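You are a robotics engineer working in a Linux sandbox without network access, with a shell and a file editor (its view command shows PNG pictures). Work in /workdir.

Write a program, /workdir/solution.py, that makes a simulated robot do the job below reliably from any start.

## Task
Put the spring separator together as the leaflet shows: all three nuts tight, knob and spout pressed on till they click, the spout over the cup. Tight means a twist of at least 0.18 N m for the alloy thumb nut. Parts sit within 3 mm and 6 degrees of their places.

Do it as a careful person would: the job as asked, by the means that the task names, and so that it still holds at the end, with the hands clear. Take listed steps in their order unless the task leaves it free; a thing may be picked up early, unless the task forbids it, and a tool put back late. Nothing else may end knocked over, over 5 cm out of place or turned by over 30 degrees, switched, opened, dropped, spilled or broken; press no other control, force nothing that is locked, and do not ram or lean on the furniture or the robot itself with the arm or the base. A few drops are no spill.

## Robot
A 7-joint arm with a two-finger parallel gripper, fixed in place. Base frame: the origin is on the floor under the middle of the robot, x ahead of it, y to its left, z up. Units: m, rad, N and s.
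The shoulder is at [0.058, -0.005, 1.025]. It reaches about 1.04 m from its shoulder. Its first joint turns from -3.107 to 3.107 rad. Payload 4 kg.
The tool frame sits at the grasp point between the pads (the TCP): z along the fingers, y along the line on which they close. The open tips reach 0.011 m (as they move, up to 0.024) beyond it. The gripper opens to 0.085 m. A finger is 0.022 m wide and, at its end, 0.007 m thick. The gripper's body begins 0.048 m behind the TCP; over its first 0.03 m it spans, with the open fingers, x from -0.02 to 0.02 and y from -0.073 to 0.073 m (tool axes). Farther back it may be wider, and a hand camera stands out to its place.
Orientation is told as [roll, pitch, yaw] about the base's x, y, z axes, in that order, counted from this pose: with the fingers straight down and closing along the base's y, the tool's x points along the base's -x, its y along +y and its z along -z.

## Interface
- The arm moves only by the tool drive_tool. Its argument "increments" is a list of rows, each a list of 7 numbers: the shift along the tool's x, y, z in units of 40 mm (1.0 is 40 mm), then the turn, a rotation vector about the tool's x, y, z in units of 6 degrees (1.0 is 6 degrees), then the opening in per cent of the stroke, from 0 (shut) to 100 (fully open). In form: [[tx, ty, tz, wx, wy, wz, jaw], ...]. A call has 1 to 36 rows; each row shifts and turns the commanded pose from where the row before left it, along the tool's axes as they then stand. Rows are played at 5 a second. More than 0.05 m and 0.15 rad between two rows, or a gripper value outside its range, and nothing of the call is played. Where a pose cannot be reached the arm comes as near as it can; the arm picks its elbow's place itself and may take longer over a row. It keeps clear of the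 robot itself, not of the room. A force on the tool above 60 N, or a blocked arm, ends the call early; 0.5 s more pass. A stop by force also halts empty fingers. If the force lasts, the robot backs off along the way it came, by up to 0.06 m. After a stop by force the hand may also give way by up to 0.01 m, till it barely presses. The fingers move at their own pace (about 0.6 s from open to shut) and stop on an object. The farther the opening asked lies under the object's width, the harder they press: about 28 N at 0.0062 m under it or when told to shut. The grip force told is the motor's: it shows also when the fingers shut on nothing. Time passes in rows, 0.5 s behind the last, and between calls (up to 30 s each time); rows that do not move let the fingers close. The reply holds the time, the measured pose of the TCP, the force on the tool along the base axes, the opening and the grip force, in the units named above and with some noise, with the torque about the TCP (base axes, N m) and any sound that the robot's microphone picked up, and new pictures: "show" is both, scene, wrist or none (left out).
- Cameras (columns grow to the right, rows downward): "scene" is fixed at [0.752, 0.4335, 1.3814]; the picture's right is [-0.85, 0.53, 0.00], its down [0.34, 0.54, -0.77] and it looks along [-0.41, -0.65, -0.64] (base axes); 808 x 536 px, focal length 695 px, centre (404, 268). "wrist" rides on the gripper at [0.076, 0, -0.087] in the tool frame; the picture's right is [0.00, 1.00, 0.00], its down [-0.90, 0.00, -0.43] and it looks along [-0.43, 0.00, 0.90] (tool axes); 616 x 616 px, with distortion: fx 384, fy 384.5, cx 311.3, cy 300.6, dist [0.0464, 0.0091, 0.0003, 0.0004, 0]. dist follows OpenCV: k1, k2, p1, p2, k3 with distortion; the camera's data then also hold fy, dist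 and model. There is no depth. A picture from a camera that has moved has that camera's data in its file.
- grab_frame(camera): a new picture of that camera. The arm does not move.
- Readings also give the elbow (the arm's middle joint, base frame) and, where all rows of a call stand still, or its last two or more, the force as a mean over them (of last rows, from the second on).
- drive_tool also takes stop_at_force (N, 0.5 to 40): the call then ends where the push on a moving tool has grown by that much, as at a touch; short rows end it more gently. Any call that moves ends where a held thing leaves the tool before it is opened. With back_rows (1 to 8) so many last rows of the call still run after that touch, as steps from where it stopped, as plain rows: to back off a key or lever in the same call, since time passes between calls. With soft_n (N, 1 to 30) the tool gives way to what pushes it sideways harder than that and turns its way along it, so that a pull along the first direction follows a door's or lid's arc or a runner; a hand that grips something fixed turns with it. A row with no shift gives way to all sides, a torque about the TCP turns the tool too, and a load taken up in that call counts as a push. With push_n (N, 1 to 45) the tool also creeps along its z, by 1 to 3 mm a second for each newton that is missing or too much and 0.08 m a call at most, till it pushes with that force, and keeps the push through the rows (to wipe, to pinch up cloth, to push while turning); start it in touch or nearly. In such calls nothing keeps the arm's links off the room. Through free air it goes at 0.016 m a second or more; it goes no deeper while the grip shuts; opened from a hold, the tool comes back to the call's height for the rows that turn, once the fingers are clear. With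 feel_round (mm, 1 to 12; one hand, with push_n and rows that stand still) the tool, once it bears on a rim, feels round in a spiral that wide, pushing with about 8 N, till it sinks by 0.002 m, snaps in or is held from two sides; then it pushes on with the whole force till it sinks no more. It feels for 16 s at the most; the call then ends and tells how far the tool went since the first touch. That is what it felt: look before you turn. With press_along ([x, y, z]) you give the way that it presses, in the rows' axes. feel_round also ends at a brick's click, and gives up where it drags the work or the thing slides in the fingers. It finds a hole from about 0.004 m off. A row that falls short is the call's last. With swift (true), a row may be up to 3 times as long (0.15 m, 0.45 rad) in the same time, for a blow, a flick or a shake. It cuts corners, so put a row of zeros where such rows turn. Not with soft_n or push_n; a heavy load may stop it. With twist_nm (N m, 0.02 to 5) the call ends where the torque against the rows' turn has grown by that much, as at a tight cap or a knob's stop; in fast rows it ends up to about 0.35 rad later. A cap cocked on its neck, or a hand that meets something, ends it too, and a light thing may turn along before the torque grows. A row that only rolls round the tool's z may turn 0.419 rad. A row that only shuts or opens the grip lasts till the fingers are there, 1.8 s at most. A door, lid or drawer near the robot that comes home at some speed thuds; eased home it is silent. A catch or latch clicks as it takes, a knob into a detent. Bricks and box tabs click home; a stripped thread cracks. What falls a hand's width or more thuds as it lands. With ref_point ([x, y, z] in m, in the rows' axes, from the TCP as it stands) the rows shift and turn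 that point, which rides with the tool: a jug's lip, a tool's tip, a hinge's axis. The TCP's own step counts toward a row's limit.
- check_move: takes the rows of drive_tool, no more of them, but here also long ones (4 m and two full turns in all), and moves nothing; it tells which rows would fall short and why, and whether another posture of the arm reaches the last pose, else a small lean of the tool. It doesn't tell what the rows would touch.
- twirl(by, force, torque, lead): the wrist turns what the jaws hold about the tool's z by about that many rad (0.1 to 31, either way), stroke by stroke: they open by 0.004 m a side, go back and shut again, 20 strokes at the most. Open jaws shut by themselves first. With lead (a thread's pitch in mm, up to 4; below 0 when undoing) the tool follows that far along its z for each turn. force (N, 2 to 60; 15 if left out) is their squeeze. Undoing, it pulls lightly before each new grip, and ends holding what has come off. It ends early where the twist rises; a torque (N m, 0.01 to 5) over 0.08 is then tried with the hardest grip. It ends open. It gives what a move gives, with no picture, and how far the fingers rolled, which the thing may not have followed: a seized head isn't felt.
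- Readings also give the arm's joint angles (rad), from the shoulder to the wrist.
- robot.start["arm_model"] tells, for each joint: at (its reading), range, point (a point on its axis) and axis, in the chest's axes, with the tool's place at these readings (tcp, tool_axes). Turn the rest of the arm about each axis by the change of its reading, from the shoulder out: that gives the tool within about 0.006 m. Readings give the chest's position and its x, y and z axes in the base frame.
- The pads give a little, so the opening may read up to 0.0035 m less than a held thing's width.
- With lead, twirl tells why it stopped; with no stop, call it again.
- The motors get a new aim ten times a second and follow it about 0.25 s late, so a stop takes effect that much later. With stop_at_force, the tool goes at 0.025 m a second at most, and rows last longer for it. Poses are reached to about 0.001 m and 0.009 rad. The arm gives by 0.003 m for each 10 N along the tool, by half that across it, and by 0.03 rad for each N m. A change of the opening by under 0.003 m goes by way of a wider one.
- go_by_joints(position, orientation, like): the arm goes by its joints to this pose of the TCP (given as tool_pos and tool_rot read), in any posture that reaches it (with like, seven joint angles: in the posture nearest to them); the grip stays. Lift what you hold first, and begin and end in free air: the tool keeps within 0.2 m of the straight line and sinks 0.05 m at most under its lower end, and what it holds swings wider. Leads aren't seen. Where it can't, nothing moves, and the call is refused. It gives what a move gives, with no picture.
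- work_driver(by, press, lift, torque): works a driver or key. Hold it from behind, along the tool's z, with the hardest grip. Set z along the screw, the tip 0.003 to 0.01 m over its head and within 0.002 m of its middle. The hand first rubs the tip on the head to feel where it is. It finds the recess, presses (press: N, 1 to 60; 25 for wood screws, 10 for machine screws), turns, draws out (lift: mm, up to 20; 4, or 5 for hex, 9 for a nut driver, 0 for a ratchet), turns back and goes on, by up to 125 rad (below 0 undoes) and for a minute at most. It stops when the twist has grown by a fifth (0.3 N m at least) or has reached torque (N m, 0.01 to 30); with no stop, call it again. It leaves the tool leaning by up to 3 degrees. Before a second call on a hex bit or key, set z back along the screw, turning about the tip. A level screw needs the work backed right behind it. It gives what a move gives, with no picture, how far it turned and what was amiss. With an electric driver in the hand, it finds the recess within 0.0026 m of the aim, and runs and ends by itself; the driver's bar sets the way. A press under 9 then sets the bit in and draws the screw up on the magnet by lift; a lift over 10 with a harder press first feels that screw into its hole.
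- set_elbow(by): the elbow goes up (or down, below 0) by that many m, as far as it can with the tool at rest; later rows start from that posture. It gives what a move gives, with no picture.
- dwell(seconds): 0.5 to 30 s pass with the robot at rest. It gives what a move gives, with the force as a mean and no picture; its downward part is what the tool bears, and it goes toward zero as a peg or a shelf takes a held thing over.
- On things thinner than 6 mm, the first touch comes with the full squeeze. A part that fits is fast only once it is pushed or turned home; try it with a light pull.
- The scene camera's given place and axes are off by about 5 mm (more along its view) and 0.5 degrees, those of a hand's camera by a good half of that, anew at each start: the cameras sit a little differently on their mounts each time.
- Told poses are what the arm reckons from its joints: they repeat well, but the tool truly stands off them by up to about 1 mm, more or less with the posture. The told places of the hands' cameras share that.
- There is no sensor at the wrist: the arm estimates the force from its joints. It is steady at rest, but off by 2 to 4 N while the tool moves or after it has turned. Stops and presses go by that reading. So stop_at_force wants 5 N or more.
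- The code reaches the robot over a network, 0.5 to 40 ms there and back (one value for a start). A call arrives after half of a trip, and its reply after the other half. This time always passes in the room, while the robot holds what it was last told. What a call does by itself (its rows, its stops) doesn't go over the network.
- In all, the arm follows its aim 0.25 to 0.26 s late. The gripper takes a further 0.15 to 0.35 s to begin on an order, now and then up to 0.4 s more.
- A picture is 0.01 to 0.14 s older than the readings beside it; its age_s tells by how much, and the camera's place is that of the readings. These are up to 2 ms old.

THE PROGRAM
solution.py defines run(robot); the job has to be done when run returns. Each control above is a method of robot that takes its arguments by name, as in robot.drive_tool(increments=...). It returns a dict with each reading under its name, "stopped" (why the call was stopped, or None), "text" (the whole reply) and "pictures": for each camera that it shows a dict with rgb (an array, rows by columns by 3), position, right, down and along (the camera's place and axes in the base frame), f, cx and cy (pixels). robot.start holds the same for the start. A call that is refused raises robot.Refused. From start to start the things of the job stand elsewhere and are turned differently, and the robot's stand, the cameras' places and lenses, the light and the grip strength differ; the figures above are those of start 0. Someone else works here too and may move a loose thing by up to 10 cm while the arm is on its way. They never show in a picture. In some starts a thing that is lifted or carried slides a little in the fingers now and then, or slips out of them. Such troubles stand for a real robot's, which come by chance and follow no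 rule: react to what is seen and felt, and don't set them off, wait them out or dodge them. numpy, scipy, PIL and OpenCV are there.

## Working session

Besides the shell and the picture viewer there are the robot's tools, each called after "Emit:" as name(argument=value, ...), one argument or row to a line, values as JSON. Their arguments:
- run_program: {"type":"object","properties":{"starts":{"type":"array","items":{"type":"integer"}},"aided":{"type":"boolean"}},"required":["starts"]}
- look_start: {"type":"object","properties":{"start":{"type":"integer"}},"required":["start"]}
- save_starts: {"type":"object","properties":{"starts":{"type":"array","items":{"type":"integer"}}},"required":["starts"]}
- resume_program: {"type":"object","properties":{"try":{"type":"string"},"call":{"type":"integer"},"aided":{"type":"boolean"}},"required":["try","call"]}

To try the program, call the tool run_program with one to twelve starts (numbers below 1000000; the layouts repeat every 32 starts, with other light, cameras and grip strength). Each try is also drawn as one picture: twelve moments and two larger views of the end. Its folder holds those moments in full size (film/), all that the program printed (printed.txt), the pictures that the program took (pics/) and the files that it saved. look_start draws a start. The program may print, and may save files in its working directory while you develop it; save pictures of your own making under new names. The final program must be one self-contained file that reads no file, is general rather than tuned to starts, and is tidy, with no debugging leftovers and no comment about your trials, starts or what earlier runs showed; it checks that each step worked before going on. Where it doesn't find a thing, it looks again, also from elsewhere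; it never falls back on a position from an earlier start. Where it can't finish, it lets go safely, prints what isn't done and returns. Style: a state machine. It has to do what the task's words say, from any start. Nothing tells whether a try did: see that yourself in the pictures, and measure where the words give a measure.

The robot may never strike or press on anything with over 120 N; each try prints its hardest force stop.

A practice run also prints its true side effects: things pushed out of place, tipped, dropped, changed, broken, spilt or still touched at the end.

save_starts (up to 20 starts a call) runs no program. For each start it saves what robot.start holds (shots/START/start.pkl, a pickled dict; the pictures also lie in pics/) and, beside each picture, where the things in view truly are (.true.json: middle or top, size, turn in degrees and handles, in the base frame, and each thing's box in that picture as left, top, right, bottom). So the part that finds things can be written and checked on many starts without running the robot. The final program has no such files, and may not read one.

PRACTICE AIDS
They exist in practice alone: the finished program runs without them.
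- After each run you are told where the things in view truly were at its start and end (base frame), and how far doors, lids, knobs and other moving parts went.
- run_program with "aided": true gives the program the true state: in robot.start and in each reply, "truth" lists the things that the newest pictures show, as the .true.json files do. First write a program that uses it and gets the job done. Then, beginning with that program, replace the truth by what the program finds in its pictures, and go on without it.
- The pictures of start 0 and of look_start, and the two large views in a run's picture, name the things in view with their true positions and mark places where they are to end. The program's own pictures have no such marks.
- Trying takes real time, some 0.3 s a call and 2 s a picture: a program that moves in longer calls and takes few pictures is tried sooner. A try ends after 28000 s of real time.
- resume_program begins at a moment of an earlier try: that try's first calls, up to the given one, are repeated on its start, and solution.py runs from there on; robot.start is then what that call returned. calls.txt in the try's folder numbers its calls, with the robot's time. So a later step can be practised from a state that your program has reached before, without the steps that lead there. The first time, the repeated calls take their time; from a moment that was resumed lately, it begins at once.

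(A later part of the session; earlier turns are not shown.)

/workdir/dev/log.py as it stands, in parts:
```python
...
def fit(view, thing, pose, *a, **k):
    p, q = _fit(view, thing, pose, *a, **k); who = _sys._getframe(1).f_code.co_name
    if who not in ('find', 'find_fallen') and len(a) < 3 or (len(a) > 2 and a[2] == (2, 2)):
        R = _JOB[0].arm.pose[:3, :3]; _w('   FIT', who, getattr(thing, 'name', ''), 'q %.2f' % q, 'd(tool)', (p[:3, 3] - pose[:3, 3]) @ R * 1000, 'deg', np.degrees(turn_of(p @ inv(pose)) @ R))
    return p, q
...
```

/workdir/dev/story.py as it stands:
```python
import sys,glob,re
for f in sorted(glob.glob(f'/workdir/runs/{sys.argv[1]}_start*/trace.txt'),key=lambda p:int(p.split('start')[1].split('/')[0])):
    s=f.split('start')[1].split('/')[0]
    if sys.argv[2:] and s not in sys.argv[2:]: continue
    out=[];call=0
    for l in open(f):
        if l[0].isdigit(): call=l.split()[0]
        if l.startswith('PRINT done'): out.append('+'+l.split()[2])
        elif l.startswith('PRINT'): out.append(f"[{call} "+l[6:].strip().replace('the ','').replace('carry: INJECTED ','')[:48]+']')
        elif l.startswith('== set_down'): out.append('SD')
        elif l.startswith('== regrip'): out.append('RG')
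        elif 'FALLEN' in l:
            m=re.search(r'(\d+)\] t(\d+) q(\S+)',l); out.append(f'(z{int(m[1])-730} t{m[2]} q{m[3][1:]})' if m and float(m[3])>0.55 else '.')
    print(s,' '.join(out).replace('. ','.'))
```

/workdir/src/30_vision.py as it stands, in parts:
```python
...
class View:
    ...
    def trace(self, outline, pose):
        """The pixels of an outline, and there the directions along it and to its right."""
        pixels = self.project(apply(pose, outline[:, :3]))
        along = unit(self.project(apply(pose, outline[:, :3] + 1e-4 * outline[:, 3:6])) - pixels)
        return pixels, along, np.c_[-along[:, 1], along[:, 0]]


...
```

```bash
cd /workdir; python dev/story.py 019 | sed -E 's/(\[[0-9]+ (recover|SKIP spout)[^]]*\] ){3,}/[...] /g'; grep -H LANDED runs/019_*/trace.txt | sed 's/runs.019_//; s/.trace.txt: *LANDED//' | cut -c1-110 | paste -sd' ' | fold -w 4000
```

```text
1 [34 DROP cup] (z23 t0 q.69) +cup +knob +drum +cover [180 DROP spout] (z28 t93 q.82) (z28 t92 q.79) [249 inspect: arm did not reach its goal] [...] [559 DROP funnel] .........(z28 t91 q.70) (z28 t91 q.78) [677 grasp: funnel is not in fingers] (z19 t65 q.67) .[695 examine: funnel is not to be found] (z19 t65 q.67) [720 examine: hand cannot get at funnel] [720 SKIP funnel in cover] +nut +nut [799 Not done: collar on spindle, rotor on spindle, n]
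4 +cup +knob +drum +cover [130 DROP spout] .........(z45 t9 q.67) ...[259 examine: spout is not to be found] ...(z45 t9 q.63) .........[394 examine: spout is not to be found] [394 SKIP spout in cover] [428 DROP funnel] (z19 t65 q.72) [477 grasp: funnel is not in fingers] .[487 examine: funnel is not to be found] (z20 t65 q.67) [513 examine: hand cannot get at funnel] (z19 t64 q.67) [522 examine: hand cannot get at funnel] (z18 t65 q.66) [533 examine: hand cannot get at funnel] [533 SKIP funnel in cover] [563 DROP nut] (z8 t1 q.84) SD (z6 t1 q.84) +nut (z7 t1 q.85) +nut [675 Not done: collar on spindle, rotor on spindle, n]
8 +cup [59 grasp: knob is not between fingers] [80 DROP knob] RG +knob +drum +cover [187 DROP spout] (z17 t126 q.80) (z16 t126 q.58) ........(z16 t126 q.80) ..[314 examine: spout is not to be found] (z16 t123 q.60) (z16 t126 q.78) [354 examine: hand cannot get at spout] (z16 t125 q.65) [363 examine: hand cannot get at spout] [363 SKIP spout in cover] [386 locate: funnel is not where it was] [408 locate: funnel is not where it was] [430 locate: funnel is not where it was] [454 locate: funnel is not where it was] [476 locate: funnel is not where it was] [498 locate: funnel is not where it was] [520 locate: funnel is not where it was] [546 locate: funnel is not where it was] [546 SKIP funnel in cover] +nut +nut [612 Not done: collar on spindle, rotor on spindle, n]
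9 [35 DROP cup] (z40 t180 q.64) SD [82 set_down: row 30 steps farther than a row can; n] [...] [127 withdraw: row 1 steps farther than a row can; no] [127 Not done: cup in its ring, knob on its peg, drum]
11 [35 DROP collar] (z6 t1 q.90) +collar [97 DROP rotor] .[127 examine: rotor is not to be found] .[154 examine: rotor is not to be found] .[183 examine: rotor is not to be found] [183 SKIP rotor on spindle] +nut +drum [264 DROP cover] (z8 t0 q.99) +cover +nut +nut RG +left +cup [420 DROP knob] (z12 t88 q.84) SD [459 set_down: part slipped out of fingers] (z11 t86 q.85) SD (z11 t1 q.85) +knob +spout [575 DROP funnel] (z25 t180 q.72) SD (z20 t66 q.76) +funnel [658 The separator is put together.]
14 [35 DROP cup] (z24 t0 q.68) +cup +knob [127 DROP drum] (z33 t0 q.93) +drum [193 DROP cover] (z8 t0 q.98) +cover +spout [287 DROP funnel] (z19 t66 q.66) SD (z26 t0 q.80) +funnel +nut +nut [412 Not done: collar on spindle, rotor on spindle, n]
17 [35 DROP cup] (z22 t86 q.91) .........(z21 t86 q.92) ..[171 examine: cup is not to be found] (z22 t86 q.86) ............[307 examine: cup is not to be found] [307 SKIP cup in its ring] [345 DROP knob] RG +knob +drum +cover [447 DROP spout] (z10 t93 q.65) .(z10 t94 q.63) ..........[578 examine: spout is not to be found] (z10 t93 q.71) (z9 t90 q.61) [617 examine: hand cannot get at spout] (z10 t94 q.65) [626 examine: hand cannot get at spout] [626 SKIP spout in cover] [659 DROP funnel] (z37 t67 q.70) ...........(z36 t66 q.72) [789 examine: funnel is not to be found] (z36 t67 q.66) .....
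19 [29 grasp: cup is not between fingers] [47 DROP cup] (z22 t85 q.84) ............[181 examine: cup is not to be found] (z22 t85 q.78) .(z21 t85 q.88) ..........[314 examine: cup is not to be found] [314 SKIP cup in its ring] [351 DROP knob] (z10 t1 q.89) +knob +drum +cover [475 DROP spout] ............[606 examine: spout is not to be found] ............[733 examine: spout is not to be found] ...
21 [31 grasp: part slipped out of fingers] (z5 t0 q.89) [76 DROP collar] +collar +rotor +nut +drum +cover +nut +nut RG +left [282 OFF TABLE] [282 DROP cup] [282 SKIP cup in its ring] [313 DROP knob] (z8 t180 q.89) SD (z12 t96 q.85) SD [379 set_down: it found no way there; nothing moved] [...] [392 withdraw: row 1 steps farther than a row can; no] [392 Not done: knob on its peg, spout in cover, funne]
24 +collar +rotor [77 grasp: nut is not between fingers] +nut +drum +cover [165 locate: nut is not where it was] +nut +nut RG +left [248 DROP cup] (z23 t0 q.69) +cup [316 DROP knob] (z10 t2 q.79) +knob [367 locate: spout is not to be seen] [400 DROP spout] .(z16 t126 q.63) (z17 t129 q.82) [449 examine: hand cannot get at spout] (z17 t129 q.82) [459 examine: hand cannot get at spout] (z18 t128 q.73) [469 examine: hand cannot get at spout] .[479 examine: spout is not to be found] [479 SKIP spout in cover] +funnel [524 The separator is put together.]
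start1 [([0.659, 0.423, 0.761], 0)] start1 [([0.686, 0.04, 0.758], 93)] start1 [([0.67, 0.146, 0.758], 90)] start11 [([0.385, 0.157, 0.735], 0)] start11 [([0.482, 0.423, 0.74], 0)] start11 [([0.539, 0.138, 0.742], 0)] start11 [([0.494, 0.106, 0.741], 87)] start11 [([0.725, 0.235, 0.755], 180)] start14 [([0.749, 0.18, 0.761], 0)] start14 [([0.735, 0.355, 0.762], 0)] start14 [([0.622, -0.091, 0.742], 0)] start14 [([0.687, 0.032, 0.749], 65)] start17 [([0.556, -0.079, 0.753], 86)] start17 [([0.435, 0.037, 0.751], 0)] start17 [([0.615, -0.058, 0.74], 93)] start17 [([0.626, -0.072, 0.766], 67)] start19 [([0.704, 0.294, 0.753], 85)] start19 [([0.435, -0.044, 0.739], 0)] start19 [([0.775, -0.054, 0.751], 141)] start21 [([0.635, 0.24, 0.797], 0)] start21 [([0.732, -0.374, 0.023], 85)] start21 [([0.576, 0.128, 0.739], 180)] start24 [([0.702, 0.333, 0.761], 0)] start24 [([0.624, -0.146, 0.739], 0)] start24 [([0.594, -0.105, 0.749], 129)] start4 [([0.659, 0.016, 0.772], 9)] start4 [([0.709, 0.053, 0.749], 65)] start4 [([0.478, 0.021, 0.737], 0), ([0.768, 0.278, 0.737], 0), ([0.471, 0.188, 0.737], 0)] start8 [([0.535, 0.087, 0.753], 0)] start8 [([0.825, -0.021, 0.748], 127)] start9 [([0.616, 0.572, 0.761], 180)]
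```

```bash
cd /workdir && cat > dev/tr.sh <<'E'
#!/bin/bash
# tr.sh RUN START FROM TO [width]
awk -v a=$3 -v b=$4 '/^[0-9]/{n=$1} n>=a && n<=b' /workdir/runs/$1_start$2/trace.txt | sed -E 's/ t [0-9.]+ / /; s/drive incr=/d/; s/ real [0-9]+//' | cut -c1-${5:-190}
E
chmod +x dev/tr.sh; dev/tr.sh 019 1 222 251; echo; dev/tr.sh 019 9 60 83; echo;  dev/tr.sh 019 21 366 381
```

```text
222 d1 [0.6655, 0.0142, 0.8167] [0.284, 0.006, -0.724] F [3.4, -1.0, 0.9] w 0.0296 0 q [-0.6, -1.1, 1.0, 1.9]   
223 d1 [0.6655, 0.0145, 0.8165] [0.281, -0.002, -0.735] F [2.9, -1.8, 0.8] w 0.0296 0 q [-0.6, -1.1, 1.0, 1.8]   
224 d8 stop=6 [0.6727, 0.0232, 0.7781] [0.281, -0.002, -0.733] F [-0.1, 2.0, 0.6] w 0.0296 0 q [-0.6, -1.1, 1.0, 1.8]   
225 d1 [0.6728, 0.023, 0.778] [0.285, 0.007, -0.735] F [-0.7, 1.4, 0.5] w 0.0296 0 q [-0.6, -1.1, 1.0, 1.8]   
226 d2 [0.6728, 0.023, 0.778] [0.285, 0.007, -0.735] F [-0.7, 1.6, 1.0] w 0.018 35 q [-0.6, -1.1, 1.0, 1.8]   
227 d5 [0.673, 0.0222, 0.8075] [0.286, 0.007, -0.735] F [-0.4, 2.8, -0.1] w 0.018 35 q [-0.6, -1.1, 1.0, 1.8] <[ 0.7 15.5 24.9] tilt 93>  
== carry spout in the cover call 227
228 d6 [0.6727, 0.0222, 0.9814] [0.285, 0.007, -0.735] F [-0.2, 2.0, 0.6] w 0.018 35 q [-0.6, -1.3, 0.8, 1.9] <[ 0.5 15.7 24.8] tilt 93>  
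229 d35 [0.5245, 0.2189, 0.9814] [-1.328, 0.0, 3.14] F [-5.5, 0.6, 1.6] w 0.018 35 q [-0.8, -1.2, -0.4, 0.3] <[ 0.5 15.  24.4] tilt 1>  
230 d3 [0.5245, 0.2191, 0.9273] [-1.321, -0.005, 3.14] F [-5.6, 2.0, 2.5] w 0.018 34 q [-0.8, -1.1, -0.3, 0.4] <[ 0.6 14.7 24.3] tilt 1>  
231 LOOK 54 [0.525, 0.239, 0.907] yaw -90.0 tilt 1 z [0.878, 0.935] in tool [ 0.6 14.7 24.3]
   FIT follow_part spout q 0.34 d(tool) [-0.04  0.03 -0.66] deg [ 0.   -0.16 -0.  ]
232 d3 [0.5248, 0.2187, 0.9213] [-1.321, -0.004, 3.14] F [-5.8, 2.4, 3.3] w 0.018 35 q [-0.8, -1.1, -0.3, 0.4] <[ 0.3 14.9 23.7] tilt 1>  
== insert spout in the cover call 232
233 d2 stop=6 [0.5245, 0.2187, 0.915] [-1.321, -0.005, 3.14] F [0.3, 0.8, -0.3] w 0.018 35 q [-0.8, -1.1, -0.3, 0.4] <[ 0.6 15.6 23.9] tilt 1>  
234 d1 [0.5256, 0.2191, 0.9154] [-1.321, -0.004, 3.142] F [-0.4, 0.9, -0.7] w 0.018 35 q [-0.8, -1.1, -0.3, 0.4] <[ 0.5 14.8 24.3] tilt 1>  
235 d1 [0.5248, 0.2191, 0.9153] [-1.321, -0.004, 3.14] F [0.4, 0.1, -1.0] w 0.018 35 q [-0.8, -1.1, -0.3, 0.4] <[ 0.2 14.7 24.3] tilt 1>  
236 d8 stop=6 [0.5251, 0.2197, 0.9004] [-1.328, 0.0, 3.14] F [1.1, 0.2, 1.9] w 0.018 34 q [-0.8, -1.1, -0.3, 0.4] <[ 0.9 14.9 24.6] tilt 1>  {'heard': 'snap'}
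   OVER SEAT -0.5 True
== press spout in the cover call 236
== release spout in the cover call 236
237 d2 [0.5246, 0.2198, 0.9] [-1.32, 0.004, 3.14] F [0.9, 0.1, -0.6] w 0.0296 0 q [-0.8, -1.1, -0.3, 0.4]   
238 d5 [0.5245, 0.1906, 0.9075] [-1.32, 0.004, 3.14] F [0.6, 0.7, -0.2] w 0.0296 0 q [-0.8, -1.1, -0.3, 0.4]   
== inspect spout in the cover call 238
239 d3 [0.5244, 0.1518, 0.9193] [-1.32, 0.004, 3.138] F [1.0, 1.0, -0.5] w 0.0604 0 q [-0.9, -1.1, -0.3, 0.4]   
240 LOOK 55
   FIT is_seen_at spout q 0.73 d(tool) [ 0.24  0.87 -3.39] deg [-0.01  1.86  0.48]
241 d3 [0.5242, 0.1516, 0.9831] [-1.318, 0.004, 3.14] F [0.3, 0.8, -2.1] w 0.0604 0 q [-0.9, -1.2, -0.3, 0.3]   
242 d17 [0.5234, 0.1041, 0.9821] [-1.311, -0.007, -2.365] F [0.5, -0.6, -2.2] w 0.0604 0 q [-0.5, -1.3, 0.1, 0.2]   
243 d3 [0.5234, 0.1042, 0.9825] [-1.311, -0.005, -2.365] F [0.4, -0.5, -2.7] w 0.0604 0 q [-0.5, -1.3, 0.1, 0.2]   
244 d2 [0.5234, 0.1043, 0.9826] [-1.311, -0.005, -2.363] F [0.5, -1.2, -2.6] w 0.0604 0 q [-0.4, -1.3, 0.0, 0.2]   
245 d3 [0.5234, 0.1042, 0.9825] [-1.311, -0.005, -2.363] F [0.3, -1.3, -2.7] w 0.0604 0 q [-0.4, -1.3, 0.0, 0.2]   
246 d2 [0.5248, 0.1035, 0.9823] [-1.307, 0.002, -2.363] F [0.2, -2.9, -2.3] w 0.0604 0 q [-0.4, -1.2, -0.0, 0.3]   
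247 d3 [0.5248, 0.1034, 0.9824] [-1.307, 0.002, -2.363] F [0.3, -2.8, -2.5] w 0.0604 0 q [-0.4, -1.2, -0.0, 0.3]   
248 d2 [0.5251, 0.1025, 0.9825] [-1.307, 0.002, -2.363] F [0.4, -2.7, -1.6] w 0.0604 0 q [-0.4, -1.2, -0.0, 0.3]   
249 d3 [0.5251, 0.1025, 0.9825] [-1.307, 0.002, -2.363] F [0.1, -2.8, -1.6] w 0.0604 0 q [-0.4, -1.2, -0.0, 0.3]   
PRINT inspect: the arm did not reach its goal
== recover spout in the cover call 249
250 d2 [0.5251, 0.1025, 0.9825] [-1.307, 0.002, -2.363] F [0.2, -2.8, -1.4] w 0.0604 0 q [-0.4, -1.2, -0.0, 0.3]   
251 d5 [0.5271, 0.1009, 0.983] [-1.316, 0.005, -2.372] F [-0.1, -2.3, -2.0] w 0.0604 0 q [-0.4, -1.2, -0.0, 0.3]   {'out of reach, approached as far as the arm can': 'row 1 (row 1: joint 6 a

60 d8 [0.5383, 0.2902, 0.9549] [0.003, 0.002, -1.82] F [0.1, -2.6, 0.3] w 0.0632 0 q [0.2, -0.8, 0.6, 0.4]   
61 d2 [0.5384, 0.2905, 0.9316] [0.004, 0.0, -1.822] F [-0.3, 0.1, 0.0] w 0.0632 0 q [0.2, -0.8, 0.6, 0.4]   
62 LOOK 20
   FIT is_seen_at cup q 0.23 d(tool) [1.44 0.81 0.  ] deg [-0.  0. -0.]
   BASE [634.19 290.01] deg -0.05 leaflet (array([912.23, 297.81]), -83) [('nut', [436.0, 194.0]), ('nut', [651.0, -72.0]), ('nut', [400.0, 116.0]), ('rotor', [422.0, 486.0]), ('collar', [51
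== locate cup in its ring call 62
== examine cup in its ring call 62
63 d2 [0.5382, 0.2905, 0.9549] [0.004, 0.002, -1.822] F [-0.6, 2.2, 0.6] w 0.0853 0 q [0.2, -0.8, 0.6, 0.4]   
64 d24 [0.6122, 0.5519, 0.9549] [-0.274, -0.089, 2.035] F [0.2, -0.6, -1.3] w 0.0853 0 q [0.7, -0.3, 0.3, -2.0]   
65 d4 [0.6116, 0.5523, 0.8544] [-0.197, -0.065, 2.032] F [1.0, -0.1, -0.4] w 0.0853 0 q [0.8, -0.3, 0.3, -1.9]   
66 LOOK 21 [0.616, 0.572, 0.761] yaw 10.0 tilt 180 z [0.73, 0.792] in tool [-9.6  6.  94.9]
67 d18 [0.6122, 0.5523, 0.855] [0.002, 0.213, -2.36] F [-1.3, -1.1, -0.3] w 0.0853 0 q [0.7, -0.5, 0.5, -0.1]   
68 LOOK 22 [0.616, 0.572, 0.761] yaw 10.0 tilt 180 z [0.73, 0.792] in tool [ -3.7 -11.5  95.4]
69 d18 [0.612, 0.5517, 0.8546] [0.201, -0.07, -0.471] F [0.2, -2.3, -2.6] w 0.0853 0 q [0.7, -0.6, 0.6, 1.8]   
70 LOOK 23 [0.616, 0.572, 0.761] yaw 10.0 tilt 180 z [0.73, 0.792] in tool [12.2  0.9 95.1]
   FIT both_ways  q 0.15 d(tool) [-0.13 -0.38 -0.02] deg [-0.51 -0.31 -0.03]
   FIT both_ways  q 0.16 d(tool) [-0.2  -2.65 -1.59] deg [ 3.15 -1.11 -0.48]
   FIT both_ways  q 0.23 d(tool) [3.14 0.7  2.18] deg [-0.62  1.69  0.4 ]
   FIT both_ways  q 0.12 d(tool) [-0.48 -3.   -0.76] deg [ 3.11 -1.3  -0.53]
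   FIT both_ways  q 0.14 d(tool) [ 3.76 -0.71 -2.65] deg [1.55 2.67 0.45]
   FIT both_ways  q 0.17 d(tool) [-0.31 -1.43 -0.  ] deg [ 2.62  0.76 -0.05]
   FIT both_ways  q 0.21 d(tool) [4.04 0.17 1.54] deg [-0.03  3.2   0.68]
   FIT both_ways  q 0.20 d(tool) [ 1.76  0.3  -1.46] deg [0.88 2.03 0.37]
   FIT both_ways  q 0.22 d(tool) [-2.1   0.87 -4.75] deg [ 6.4  -4.42 -3.17]
   FIT both_ways  q 0.10 d(tool) [-0.67  0.4   3.53] deg [ 3.76 -2.85  0.19]
   FIT both_ways  q 0.19 d(tool) [ 2.57 -0.8   0.61] deg [1.04 1.93 0.45]
   FIT both_ways  q 0.08 d(tool) [-1.04  5.41 -6.66] deg [-1.71 -0.9  -8.43]
   FIT both_ways  q 0.21 d(tool) [-1.14  1.94 -8.61] deg [ 8.99 -6.38 -2.74]
   FIT both_ways  q 0.17 d(tool) [1.79 0.8  2.59] deg [-0.07  0.24 -1.58]
   FIT both_ways  q 0.15 d(tool) [ 1.53  0.61 -8.92] deg [ 3.39  6.9  -0.04]
   FIT both_ways  q 0.15 d(tool) [ 1.18  5.   -6.68] deg [-2.29 -1.88 -7.28]
   FIT both_ways  q 0.16 d(tool) [0.99 2.31 3.73] deg [-0.19 -0.06  1.45]
   FIT both_ways  q 0.15 d(tool) [-4.09 -2.37 -8.05] deg [ 1.21 -0.62 -2.06]
   FIT both_ways  q 0.19 d(tool) [-2.67  1.3  -7.34] deg [ 2.84 -2.02 -0.95]
   FIT both_ways  q 0.20 d(tool) [ 1.3  -0.52  8.37] deg [-0.98  0.9  -1.68]
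   FIT both_ways  q 0.13 d(tool) [-2.29  3.48 -5.58] deg [ 2.63 -3.59 -6.72]
   FIT both_ways  q 0.16 d(tool) [ 1.92  2.34 -1.4 ] deg [-1.28  1.62  2.77]
   FIT both_ways  q 0.13 d(tool) [-2.16  2.86 -7.04] deg [ 3.18 -4.5  -5.25]
   FIT both_ways  q 0.15 d(tool) [ 1.26  1.77 -1.88] deg [-1.48  1.87  3.09]
   FIT both_ways  q 0.63 d(tool) [-0.39 -0.47  0.4 ] deg [ 0.09 -0.13 -0.03]
   FIT both_ways  q 0.63 d(tool) [0.56 0.07 0.46] deg [ 0.08 -0.14 -0.03]
   FIT both_ways  q 0.63 d(tool) [-0.53  0.05  0.53] deg [ 0.09 -0.13 -0.03]
   FIT both_ways  q 0.63 d(tool) [-0.42 -0.05  0.49] deg [ 0.08 -0.14 -0.04]
   FIT both_ways  q 0.63 d(tool) [-0.28 -0.25  0.46] deg [ 0.1  -0.11 -0.03]
   FIT both_ways  q 0.63 d(tool) [-0.13 -0.61  0.36] deg [ 0.1  -0.13 -0.03]
   FIT both_ways  q 0.63 d(tool) [0.43 0.12 0.47] deg [ 0.08 -0.13 -0.03]
   FIT both_ways  q 0.63 d(tool) [2.25 0.11 0.34] deg [ 0.08 -0.15 -0.04]
   FIT both_ways  q 0.64 d(tool) [ 0.55 -1.62  7.83] deg [-0.03 -0.03 -0.  ]
   FIT both_ways  q 0.63 d(tool) [ 0.27 -0.81  3.92] deg [0.01 0.01 0.  ]
   FIT both_ways  q 0.63 d(tool) [-0.27  0.8  -3.9 ] deg [-0. -0.  0.]
   FIT both_ways  q 0.63 d(tool) [-0.53  1.6  -7.81] deg [-0.   -0.02 -0.  ]
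   FALLEN 6s [616 572 770] t180 q0.64 | [618 560 758] t98 q0.22 | [617 567 761] t101 q0.21
   FIT levelled  q 0.08 d(tool) [ 0.23 -0.41  0.38] deg [-0.  0. -0.]
71 d4 [0.6123, 0.5518, 0.9571] [0.275, -0.092, -0.473] F [3.9, -3.0, -3.7] w 0.0632 0 q [0.7, -0.6, 0.6, 1.8]   
72 d30 [0.6048, 0.575, 0.9566] [-0.004, 0.789, 2.876] F [0.6, -2.8, -1.6] w 0.0632 0 q [1.1, -0.0, 0.8, -1.4]   
73 d5 [0.6053, 0.575, 0.8264] [0.003, 0.789, 2.878] F [0.6, -1.1, -1.8] w 0.0632 0 q [1.1, -0.0, 0.9, -1.6]   
== grasp cup in its ring call 73
74 d2 [0.6053, 0.575, 0.8269] [0.002, 0.787, 2.878] F [0.5, -0.5, -2.0] w 0.0632 0 q [1.1, -0.0, 0.9, -1.6]   
75 d3 [0.6045, 0.5751, 0.7965] [0.002, 0.789, 2.878] F [-1.2, 0.2, -1.3] w 0.0632 0 q [1.1, -0.0, 0.9, -1.6]   
76 d9 stop=6 [0.6047, 0.5752, 0.7569] [0.002, 0.789, 2.878] F [0.3, 0.5, 1.2] w 0.0632 0 q [1.1, -0.0, 0.9, -1.7]   
77 d2 [0.6046, 0.575, 0.7565] [0.003, 0.787, 2.878] F [0.6, 0.6, 1.2] w 0.0496 29 q [1.1, -0.0, 0.9, -1.7]   
78 d5 [0.6045, 0.5752, 0.7865] [0.002, 0.787, 2.878] F [0.7, -0.1, -1.4] w 0.0496 29 q [1.1, -0.0, 0.8, -1.6] <[12.3 -0.2  6. ] tilt 180>  
== set_down cup in its ring call 78
79 d7 [0.6041, 0.5751, 0.9754] [-0.025, 0.799, 2.857] F [0.0, -0.9, -0.4] w 0.0496 29 q [1.1, -0.0, 0.8, -1.4] <[11.9 -0.2  5.6] tilt 179>  
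80 d36 [0.633, 0.5509, 0.9864] [-0.023, 0.536, 3.07] F [-0.2, -1.5, -0.2] w 0.0496 29 q [0.9, -0.2, 0.6, -1.0] <[12.   0.1  5.3] tilt 166>  
81 d36 [0.6617, 0.5272, 0.9971] [-0.11, 0.387, -2.915] F [0.7, -0.2, 0.2] w 0.0496 29 q [0.7, -0.4, 0.4, -0.6] <[11.6  0.6  4.8] tilt 157>  
82 drive_tool {'increments': 31} REFUSED row 30 steps farther than a row can; nothing moved
PRINT set_down: row 30 steps farther than a row can; nothing moved
== recover cup in its ring call 81
82 d5 [0.6353, 0.519, 1.0088] [-0.11, 0.387, -2.915] F [1.5, 0.6, -0.6] w 0.0496 29 q [0.7, -0.4, 0.5, -0.6] <[12.2  0.5  4.7] tilt 157>  
83 d3 [0.6354, 0.5188, 1.0089] [-0.11, 0.389, -2.915] F [1.5, 0.2, -0.6] w 0.0496 28 q [0.7, -0.4, 0.5, -0.6] <[12.1  0.2  4.8] tilt 157>  

366 LOOK 84 [0.557, 0.079, 0.741] yaw 53.0 tilt 86 z [0.726, 0.756] in tool [ -2.3   1.2 181.7]
   FIT both_ways  q 0.40 d(tool) [-3.62 -0.72 12.88] deg [  7.51 -15.84   0.4 ]
   FIT both_ways  q 0.39 d(tool) [-5.79  0.78  6.04] deg [ -1.09 -19.8   -0.67]
   FIT both_ways  q 0.51 d(tool) [ 1.64 -6.86 15.41] deg [6.62 5.89 0.04]
   FIT both_ways  q 0.46 d(tool) [ 0.44 -6.68 12.79] deg [13.12  1.77 -1.11]
   FIT both_ways  q 0.40 d(tool) [2.75 4.89 7.79] deg [-11.37   8.     1.32]
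   FIT both_ways  q 0.34 d(tool) [2.71 5.22 4.98] deg [-11.85  10.9    1.06]
   FIT both_ways  q 0.42 d(tool) [-4.77  0.42 17.07] deg [ 5.18 -1.25 -3.76]
   FIT both_ways  q 0.48 d(tool) [-4.47 -3.41 18.  ] deg [12.45 -3.22 -4.49]
   FIT both_ways  q 0.44 d(tool) [3.37 2.49 6.88] deg [2.56 5.98 6.25]
   FIT both_ways  q 0.49 d(tool) [ 4.83 -0.04  9.36] deg [2.26 5.22 5.77]
   FIT both_ways  q 0.30 d(tool) [ 5.2   0.55 -4.02] deg [-18.36   4.19  -5.27]
   FIT both_ways  q 0.36 d(tool) [3.95 3.57 0.53] deg [-16.59   3.79  -4.51]
   FIT both_ways  q 0.58 d(tool) [ 2.54 -3.58 11.71] deg [2.97 6.92 6.02]
   FIT both_ways  q 0.40 d(tool) [ 3.26 -4.81  7.72] deg [2.78 4.88 7.81]
   FIT both_ways  q 0.33 d(tool) [ 4.29 -3.3  10.4 ] deg [  2.84  -0.08 -11.97]
   FIT both_ways  q 0.49 d(tool) [ 1.4  -1.57 12.44] deg [ 2.49 -0.45 -4.87]
   FIT both_ways  q 0.23 d(tool) [-4.57 -1.46 11.04] deg [ 11.1  -30.83   3.83]
   FIT both_ways  q 0.23 d(tool) [-0.56 -2.52 -3.2 ] deg [  9.07 -26.81   6.33]
   FIT both_ways  q 0.26 d(tool) [-0.15  0.38  2.64] deg [ -3.4  -10.95  -0.39]
   FIT both_ways  q 0.33 d(tool) [0.17 1.08 6.22] deg [-6.94 14.39  0.17]
   FIT both_ways  q 0.28 d(tool) [-0.32  0.92  4.96] deg [-14.32  16.68   0.68]
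   FIT both_ways  q 0.34 d(tool) [-0.22 -0.1   2.54] deg [21.97  6.52 -1.22]
   FIT both_ways  q 0.26 d(tool) [1.19 0.06 2.68] deg [22.06  1.51 -1.28]
   FIT both_ways  q 0.51 d(tool) [-4.95 -0.   12.76] deg [ -5.07 -17.93  -0.32]
   FIT both_ways  q 0.90 d(tool) [-4.94  0.06 11.91] deg [ 3.25 11.43 -0.11]
   FIT both_ways  q 0.84 d(tool) [-3.2  -0.43  9.1 ] deg [-0.55 -1.87  0.01]
   FIT both_ways  q 0.89 d(tool) [-1.14 -1.01 11.4 ] deg [ 3.37 11.29 -0.28]
   FIT both_ways  q 0.85 d(tool) [ 4.42 -2.63  8.05] deg [-0.53 -1.85 -0.02]
   FIT both_ways  q 0.64 d(tool) [ 5.55 -2.81  8.8 ] deg [ 0.98  2.91 -0.98]
   FIT both_ways  q 0.40 d(tool) [-1.15 -0.95  4.53] deg [11.55 35.69  0.1 ]
   FIT both_ways  q 0.30 d(tool) [1.34 0.99 0.76] deg [ -3.44 -16.2   -8.91]
   FALLEN 18s [558  78 742] t96 q0.85 | [556  80 741] t86 q0.90 | [560  79 750] t98 q0.58
   FIT levelled  q 0.46 d(tool) [ 0.25 -0.01 -0.67] deg [ 0.  0. -0.]
367 d2 [0.5544, 0.0801, 0.9558] [0.005, 0.0, -1.086] F [2.1, -1.0, 0.3] w 0.0323 0 q [-0.5, -1.5, 1.0, 1.1]   
368 d30 [0.5733, 0.0637, 0.9557] [0.012, -0.829, 2.33] F [0.7, 0.3, -0.4] w 0.0327 0 q [-0.4, -0.9, 0.2, -1.1]   
369 d5 [0.5731, 0.0633, 0.8278] [0.012, -0.831, 2.332] F [1.3, -0.1, 0.2] w 0.0327 0 q [-0.4, -0.9, 0.2, -1.0]   
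== grasp knob on its peg call 369
370 d2 [0.5732, 0.0633, 0.8281] [0.01, -0.829, 2.332] F [1.2, -1.6, 1.3] w 0.0327 0 q [-0.4, -0.9, 0.2, -1.0]   
371 d3 [0.5733, 0.0635, 0.798] [0.012, -0.829, 2.332] F [0.4, -1.6, -1.7] w 0.0327 0 q [-0.4, -0.9, 0.3, -1.0]   
372 d9 stop=6 [0.5729, 0.0623, 0.7574] [0.012, -0.829, 2.33] F [0.1, 0.3, 2.0] w 0.0323 0 q [-0.4, -0.9, 0.3, -0.9]   
373 d1 [0.5733, 0.0635, 0.7577] [0.01, -0.829, 2.332] F [0.3, 0.0, 0.8] w 0.0327 0 q [-0.4, -0.9, 0.3, -0.9]   
374 d2 [0.5732, 0.0634, 0.7577] [0.01, -0.829, 2.332] F [0.6, 1.4, -0.2] w 0.0205 21 q [-0.4, -0.9, 0.3, -0.9]   
375 d5 [0.5728, 0.0626, 0.788] [0.01, -0.829, 2.332] F [-0.3, 1.0, 0.9] w 0.0205 21 q [-0.4, -0.9, 0.3, -1.0] <[-2.9 -0.2 28.3] tilt 87>  
== set_down knob on its peg call 375
376 d7 [0.5729, 0.0634, 0.9722] [0.01, -0.829, 2.332] F [-0.2, 0.9, 1.3] w 0.0205 20 q [-0.4, -1.0, 0.2, -1.1] <[-2.8 -0.2 28.6] tilt 86>  
377 d20 [0.3648, 0.0596, 0.9718] [0.056, 0.595, -3.105] F [3.4, 4.1, 0.6] w 0.0205 21 q [-2.1, -2.6, 1.0, -1.3] <[-3.  -0.5 27.9] tilt 168>  
378 d8 [0.3645, 0.061, 1.1297] [0.056, 0.595, -3.105] F [1.1, 3.0, -0.2] w 0.0205 21 q [-1.9, -2.7, 0.7, -0.9] <[-3.3 -0.1 28.9] tilt 168>  
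379 go_by_joints {} REFUSED it found no way there; nothing moved
PRINT set_down: it found no way there; nothing moved
== recover knob on its peg call 378
379 d1 [0.3646, 0.0607, 1.1294] [0.056, 0.595, -3.105] F [0.7, 2.9, 0.6] w 0.0205 21 q [-1.9, -2.7, 0.7, -0.9] <[-3.2 -0.4 28.5] tilt 168>  
380 go_by_joints {} REFUSED it found no way there; nothing moved
PRINT recover: it found no way there; nothing moved
== recover knob on its peg call 379
380 d1 [0.3646, 0.061, 1.1302] [0.056, 0.595, -3.105] F [1.9, 3.2, 1.1] w 0.0205 21 q [-1.9, -2.7, 0.7, -0.9] <[-3.1 -0.1 28.4] tilt 168>  
381 go_by_joints {} REFUSED it found no way there; nothing moved
PRINT recover: it found no way there; nothing moved
== recover knob on its peg call 380
381 d1 [0.3646, 0.0609, 1.1302] [0.056, 0.595, -3.105] F [1.9, 3.0, 1.2] w 0.0205 21 q [-1.9, -2.7, 0.7, -0.9] <[-3.1 -0.2 28.4] tilt 168>  
```

```bash
cd /workdir && sed -i 's/ | sed -E/ | grep -v "FIT both_ways\\|FIT levelled" | sed -E/' dev/tr.sh; sed -i "s/who not in ('find', 'find_fallen')/who not in ('find', 'both_ways', 'levelled')/" dev/log.py; dev/tr.sh 019 4 466 481; echo; dev/tr.sh 019 1 667 678; dev/tr.sh 019 11 621 624;  dev/tr.sh 019 11 643 646; dev/tr.sh 019 14 331 336
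```

```text
466 d2 stop=6 [0.7159, 0.0242, 0.7765] [0.033, -0.703, 1.761] F [0.5, -0.9, 5.8] w 0.0676 1 q [-0.3, -1.1, 0.4, -1.3]   
467 d1 [0.7158, 0.0249, 0.7764] [0.037, -0.705, 1.769] F [-0.2, -0.7, 9.5] w 0.068 2 q [-0.3, -1.1, 0.4, -1.3]   
468 d1 [0.7162, 0.0246, 0.7762] [0.035, -0.703, 1.764] F [0.4, -0.1, 14.3] w 0.068 4 q [-0.3, -1.1, 0.4, -1.3]   
469 d1 [0.7166, 0.0247, 0.7758] [0.038, -0.709, 1.763] F [1.2, 0.8, 17.2] w 0.068 4 q [-0.3, -1.1, 0.4, -1.3]   
470 d1 [0.7161, 0.0249, 0.7756] [0.037, -0.701, 1.771] F [1.6, 1.3, 21.1] w 0.0684 4 q [-0.3, -1.1, 0.4, -1.3]   
471 d1 [0.7163, 0.0245, 0.7754] [0.036, -0.702, 1.763] F [1.3, 0.6, 23.8] w 0.0684 5 q [-0.3, -1.1, 0.4, -1.3]   
472 d1 [0.7169, 0.0245, 0.7756] [0.033, -0.708, 1.763] F [1.3, 1.2, 25.8] w 0.0688 5 q [-0.3, -1.1, 0.4, -1.3]   
473 d1 [0.7161, 0.0248, 0.7754] [0.035, -0.705, 1.77] F [1.4, 1.0, 30.5] w 0.0688 6 q [-0.3, -1.1, 0.4, -1.3]   
474 d1 [0.7163, 0.0246, 0.7755] [0.03, -0.707, 1.772] F [1.8, 1.8, 34.0] w 0.0688 7 q [-0.3, -1.1, 0.4, -1.3]   
475 d1 [0.7166, 0.0247, 0.7752] [0.035, -0.705, 1.768] F [2.7, 1.2, 37.3] w 0.0692 8 q [-0.3, -1.1, 0.4, -1.3]   
476 d1 [0.7157, 0.0244, 0.7749] [0.037, -0.703, 1.768] F [3.0, 0.2, 39.9] w 0.0692 8 q [-0.3, -1.1, 0.4, -1.3]   
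477 d2 [0.7116, 0.0167, 0.7563] [-0.007, -0.738, 1.798] F [-2.8, 1.1, 1.2] w 0.0 30 q [-0.4, -1.1, 0.4, -1.2]  stopped in row 2: the held thing left the tool 
PRINT grasp: the funnel is not in the fingers
== recover funnel in the cover call 477
478 d2 [0.7126, 0.0167, 0.7552] [-0.007, -0.74, 1.797] F [-1.2, 0.3, -0.4] w 0.0672 0 q [-0.4, -1.1, 0.4, -1.2]   
479 d5 [0.7121, 0.0164, 0.7855] [-0.009, -0.74, 1.797] F [-1.3, 0.8, -0.8] w 0.0672 0 q [-0.4, -1.1, 0.4, -1.3]   
== locate funnel in the cover call 479
== examine funnel in the cover call 479
480 d6 [0.7123, 0.0162, 0.9539] [-0.065, -0.728, 1.833] F [-1.2, 0.4, -0.1] w 0.0852 0 q [-0.4, -1.1, 0.3, -1.4]   
481 d12 [0.7105, 0.0514, 0.9544] [-0.004, -0.004, 1.318] F [0.1, -1.1, -0.5] w 0.0852 0 q [-0.1, -0.8, 0.6, -2.1]   

667 d16 [0.6713, 0.148, 0.9367] [0.006, 0.002, -0.994] F [-1.1, -0.7, -0.3] w 0.0852 0 q [-0.1, -0.9, 0.7, 1.6]   
668 LOOK 108 [0.67, 0.146, 0.758] yaw 6.0 tilt 90 z [0.728, 0.788] in tool [ -1.3  -3.3 178.7]
   FALLEN 12s [670 146 758] t91 q0.78 | [670 152 754] t79 q0.27 | [670 156 750] t83 q0.26
669 d2 [0.6717, 0.1478, 0.9555] [0.007, 0.0, -0.995] F [0.8, 0.0, -0.4] w 0.0672 0 q [-0.1, -0.9, 0.7, 1.6]   
670 d32 [0.6714, 0.1479, 0.955] [0.019, -0.337, 1.684] F [-2.3, -0.9, -0.1] w 0.0672 0 q [-0.1, -0.4, -0.0, -1.6]   
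671 d5 [0.6715, 0.1478, 0.8391] [0.019, -0.337, 1.686] F [-1.4, -0.8, -0.7] w 0.0672 0 q [-0.1, -0.4, -0.0, -1.6]   
== grasp funnel in the cover call 671
672 d2 [0.6715, 0.1479, 0.8396] [0.017, -0.337, 1.686] F [-1.3, -0.9, -0.5] w 0.0672 0 q [-0.1, -0.4, -0.0, -1.6]   
673 d3 [0.6718, 0.148, 0.8088] [0.019, -0.337, 1.686] F [-2.7, 0.7, 0.0] w 0.0672 0 q [-0.1, -0.4, -0.0, -1.6]   
674 d1 [0.6708, 0.1462, 0.809] [0.023, -0.328, 1.67] F [-1.8, 0.6, -0.8] w 0.0672 0 q [-0.1, -0.4, -0.0, -1.6]   
675 d9 stop=6 [0.6705, 0.1463, 0.7688] [0.023, -0.328, 1.672] F [0.2, -2.1, 1.4] w 0.0672 0 q [-0.1, -0.4, -0.0, -1.6]   
676 d1 [0.6708, 0.1461, 0.7693] [0.023, -0.328, 1.672] F [0.2, -1.9, 1.1] w 0.0672 0 q [-0.1, -0.4, -0.0, -1.6]   
677 d2 [0.6706, 0.1469, 0.7697] [0.023, -0.334, 1.672] F [0.5, -2.3, -0.2] w 0.0 26 q [-0.1, -0.4, -0.0, -1.6]  stopped in row 2: the held thing left the tool 
PRINT grasp: the funnel is not in the fingers
== recover funnel in the cover call 677
678 d2 [0.6708, 0.1462, 0.7698] [0.023, -0.334, 1.672] F [0.4, -2.4, 0.0] w 0.0668 0 q [-0.1, -0.4, -0.0, -1.6]   
621 d11 [0.7364, -0.0666, 1.0086] [-0.291, -0.059, 2.751] F [1.6, 5.1, -0.2] w 0.0551 43 q [-0.3, -0.7, 0.4, -0.3] <[10.1  0.1  5.2] tilt 129>  
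622 d8 [0.7365, -0.0665, 1.0085] [-0.293, -0.06, 2.743] F [-0.3, 4.2, 0.9] w 0.0551 43 q [-0.3, -0.7, 0.4, -0.3] <[10.   0.1  5.1] tilt 129>  
623 LOOK 156 [0.746, -0.069, 1.003] yaw -19.0 tilt 129 z [0.961, 1.044] in tool [10.   0.1  5.1]
624 d13 [0.4638, 0.0908, 0.9734] [0.0, -0.778, 2.618] F [2.0, 5.2, 0.6] w 0.0551 43 q [-0.4, -0.9, 0.1, -0.9] <[9.3 0.5 5.4] tilt 90>  
643 d8 stop=6 [0.4529, 0.1037, 0.7689] [0.229, 0.836, 2.911] F [-1.0, 0.2, -2.5] w 0.0667 0 q [0.5, -0.5, 1.8, -3.0]   
644 d2 [0.4528, 0.1034, 0.769] [0.229, 0.836, 2.911] F [-0.8, 1.2, -1.0] w 0.0554 42 q [0.5, -0.5, 1.8, -3.0]   
645 d5 [0.4529, 0.1035, 0.7993] [0.229, 0.836, 2.911] F [0.7, 0.2, -4.4] w 0.0554 42 q [0.5, -0.6, 1.8, -2.9] <[ 4.2  0.  35.9] tilt 66>  
== carry funnel in the cover call 645
646 d7 [0.4527, 0.104, 0.9922] [0.23, 0.838, 2.913] F [0.3, 2.0, -2.7] w 0.0554 43 q [0.3, -0.7, 1.3, -2.1] <[ 4.2 -0.5 35.7] tilt 66>  
331 LOOK 78 [0.747, -0.324, 0.982] yaw -166.0 tilt 45 z [0.938, 1.027] in tool [11.2  1.1 38.4]
332 d14 [0.6577, -0.0743, 0.9933] [-0.021, -0.709, 1.845] F [-1.4, 0.1, 0.9] w 0.0544 28 q [-0.5, -0.7, 0.0, -1.2] <[11.7  0.2 37.8] tilt 1>  
333 d7 [0.658, -0.0748, 0.8175] [-0.005, -0.717, 1.831] F [-1.3, -0.3, -0.5] w 0.0544 28 q [-0.6, -0.7, 0.1, -1.1] <[12.2  1.2 37.8] tilt 1>  
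334 d13 stop=6 [0.6586, -0.0746, 0.7917] [-0.004, -0.719, 1.83] F [0.7, 0.7, 0.8] w 0.0544 28 q [-0.6, -0.7, 0.1, -1.1] <[11.9  0.6 38.3] tilt 1>  
335 d2 [0.6588, -0.0758, 0.7918] [0.007, -0.719, 1.822] F [1.1, -0.2, 0.7] w 0.0676 0 q [-0.5, -0.7, 0.1, -1.1] <[12.4  1.7 38.1] tilt 0>  
336 d5 [0.6584, -0.0749, 0.8219] [0.007, -0.719, 1.824] F [-0.7, -0.2, 0.0] w 0.0676 0 q [-0.5, -0.7, 0.1, -1.1]   
== locate funnel in the cover call 336
== examine funnel in the cover call 336
```

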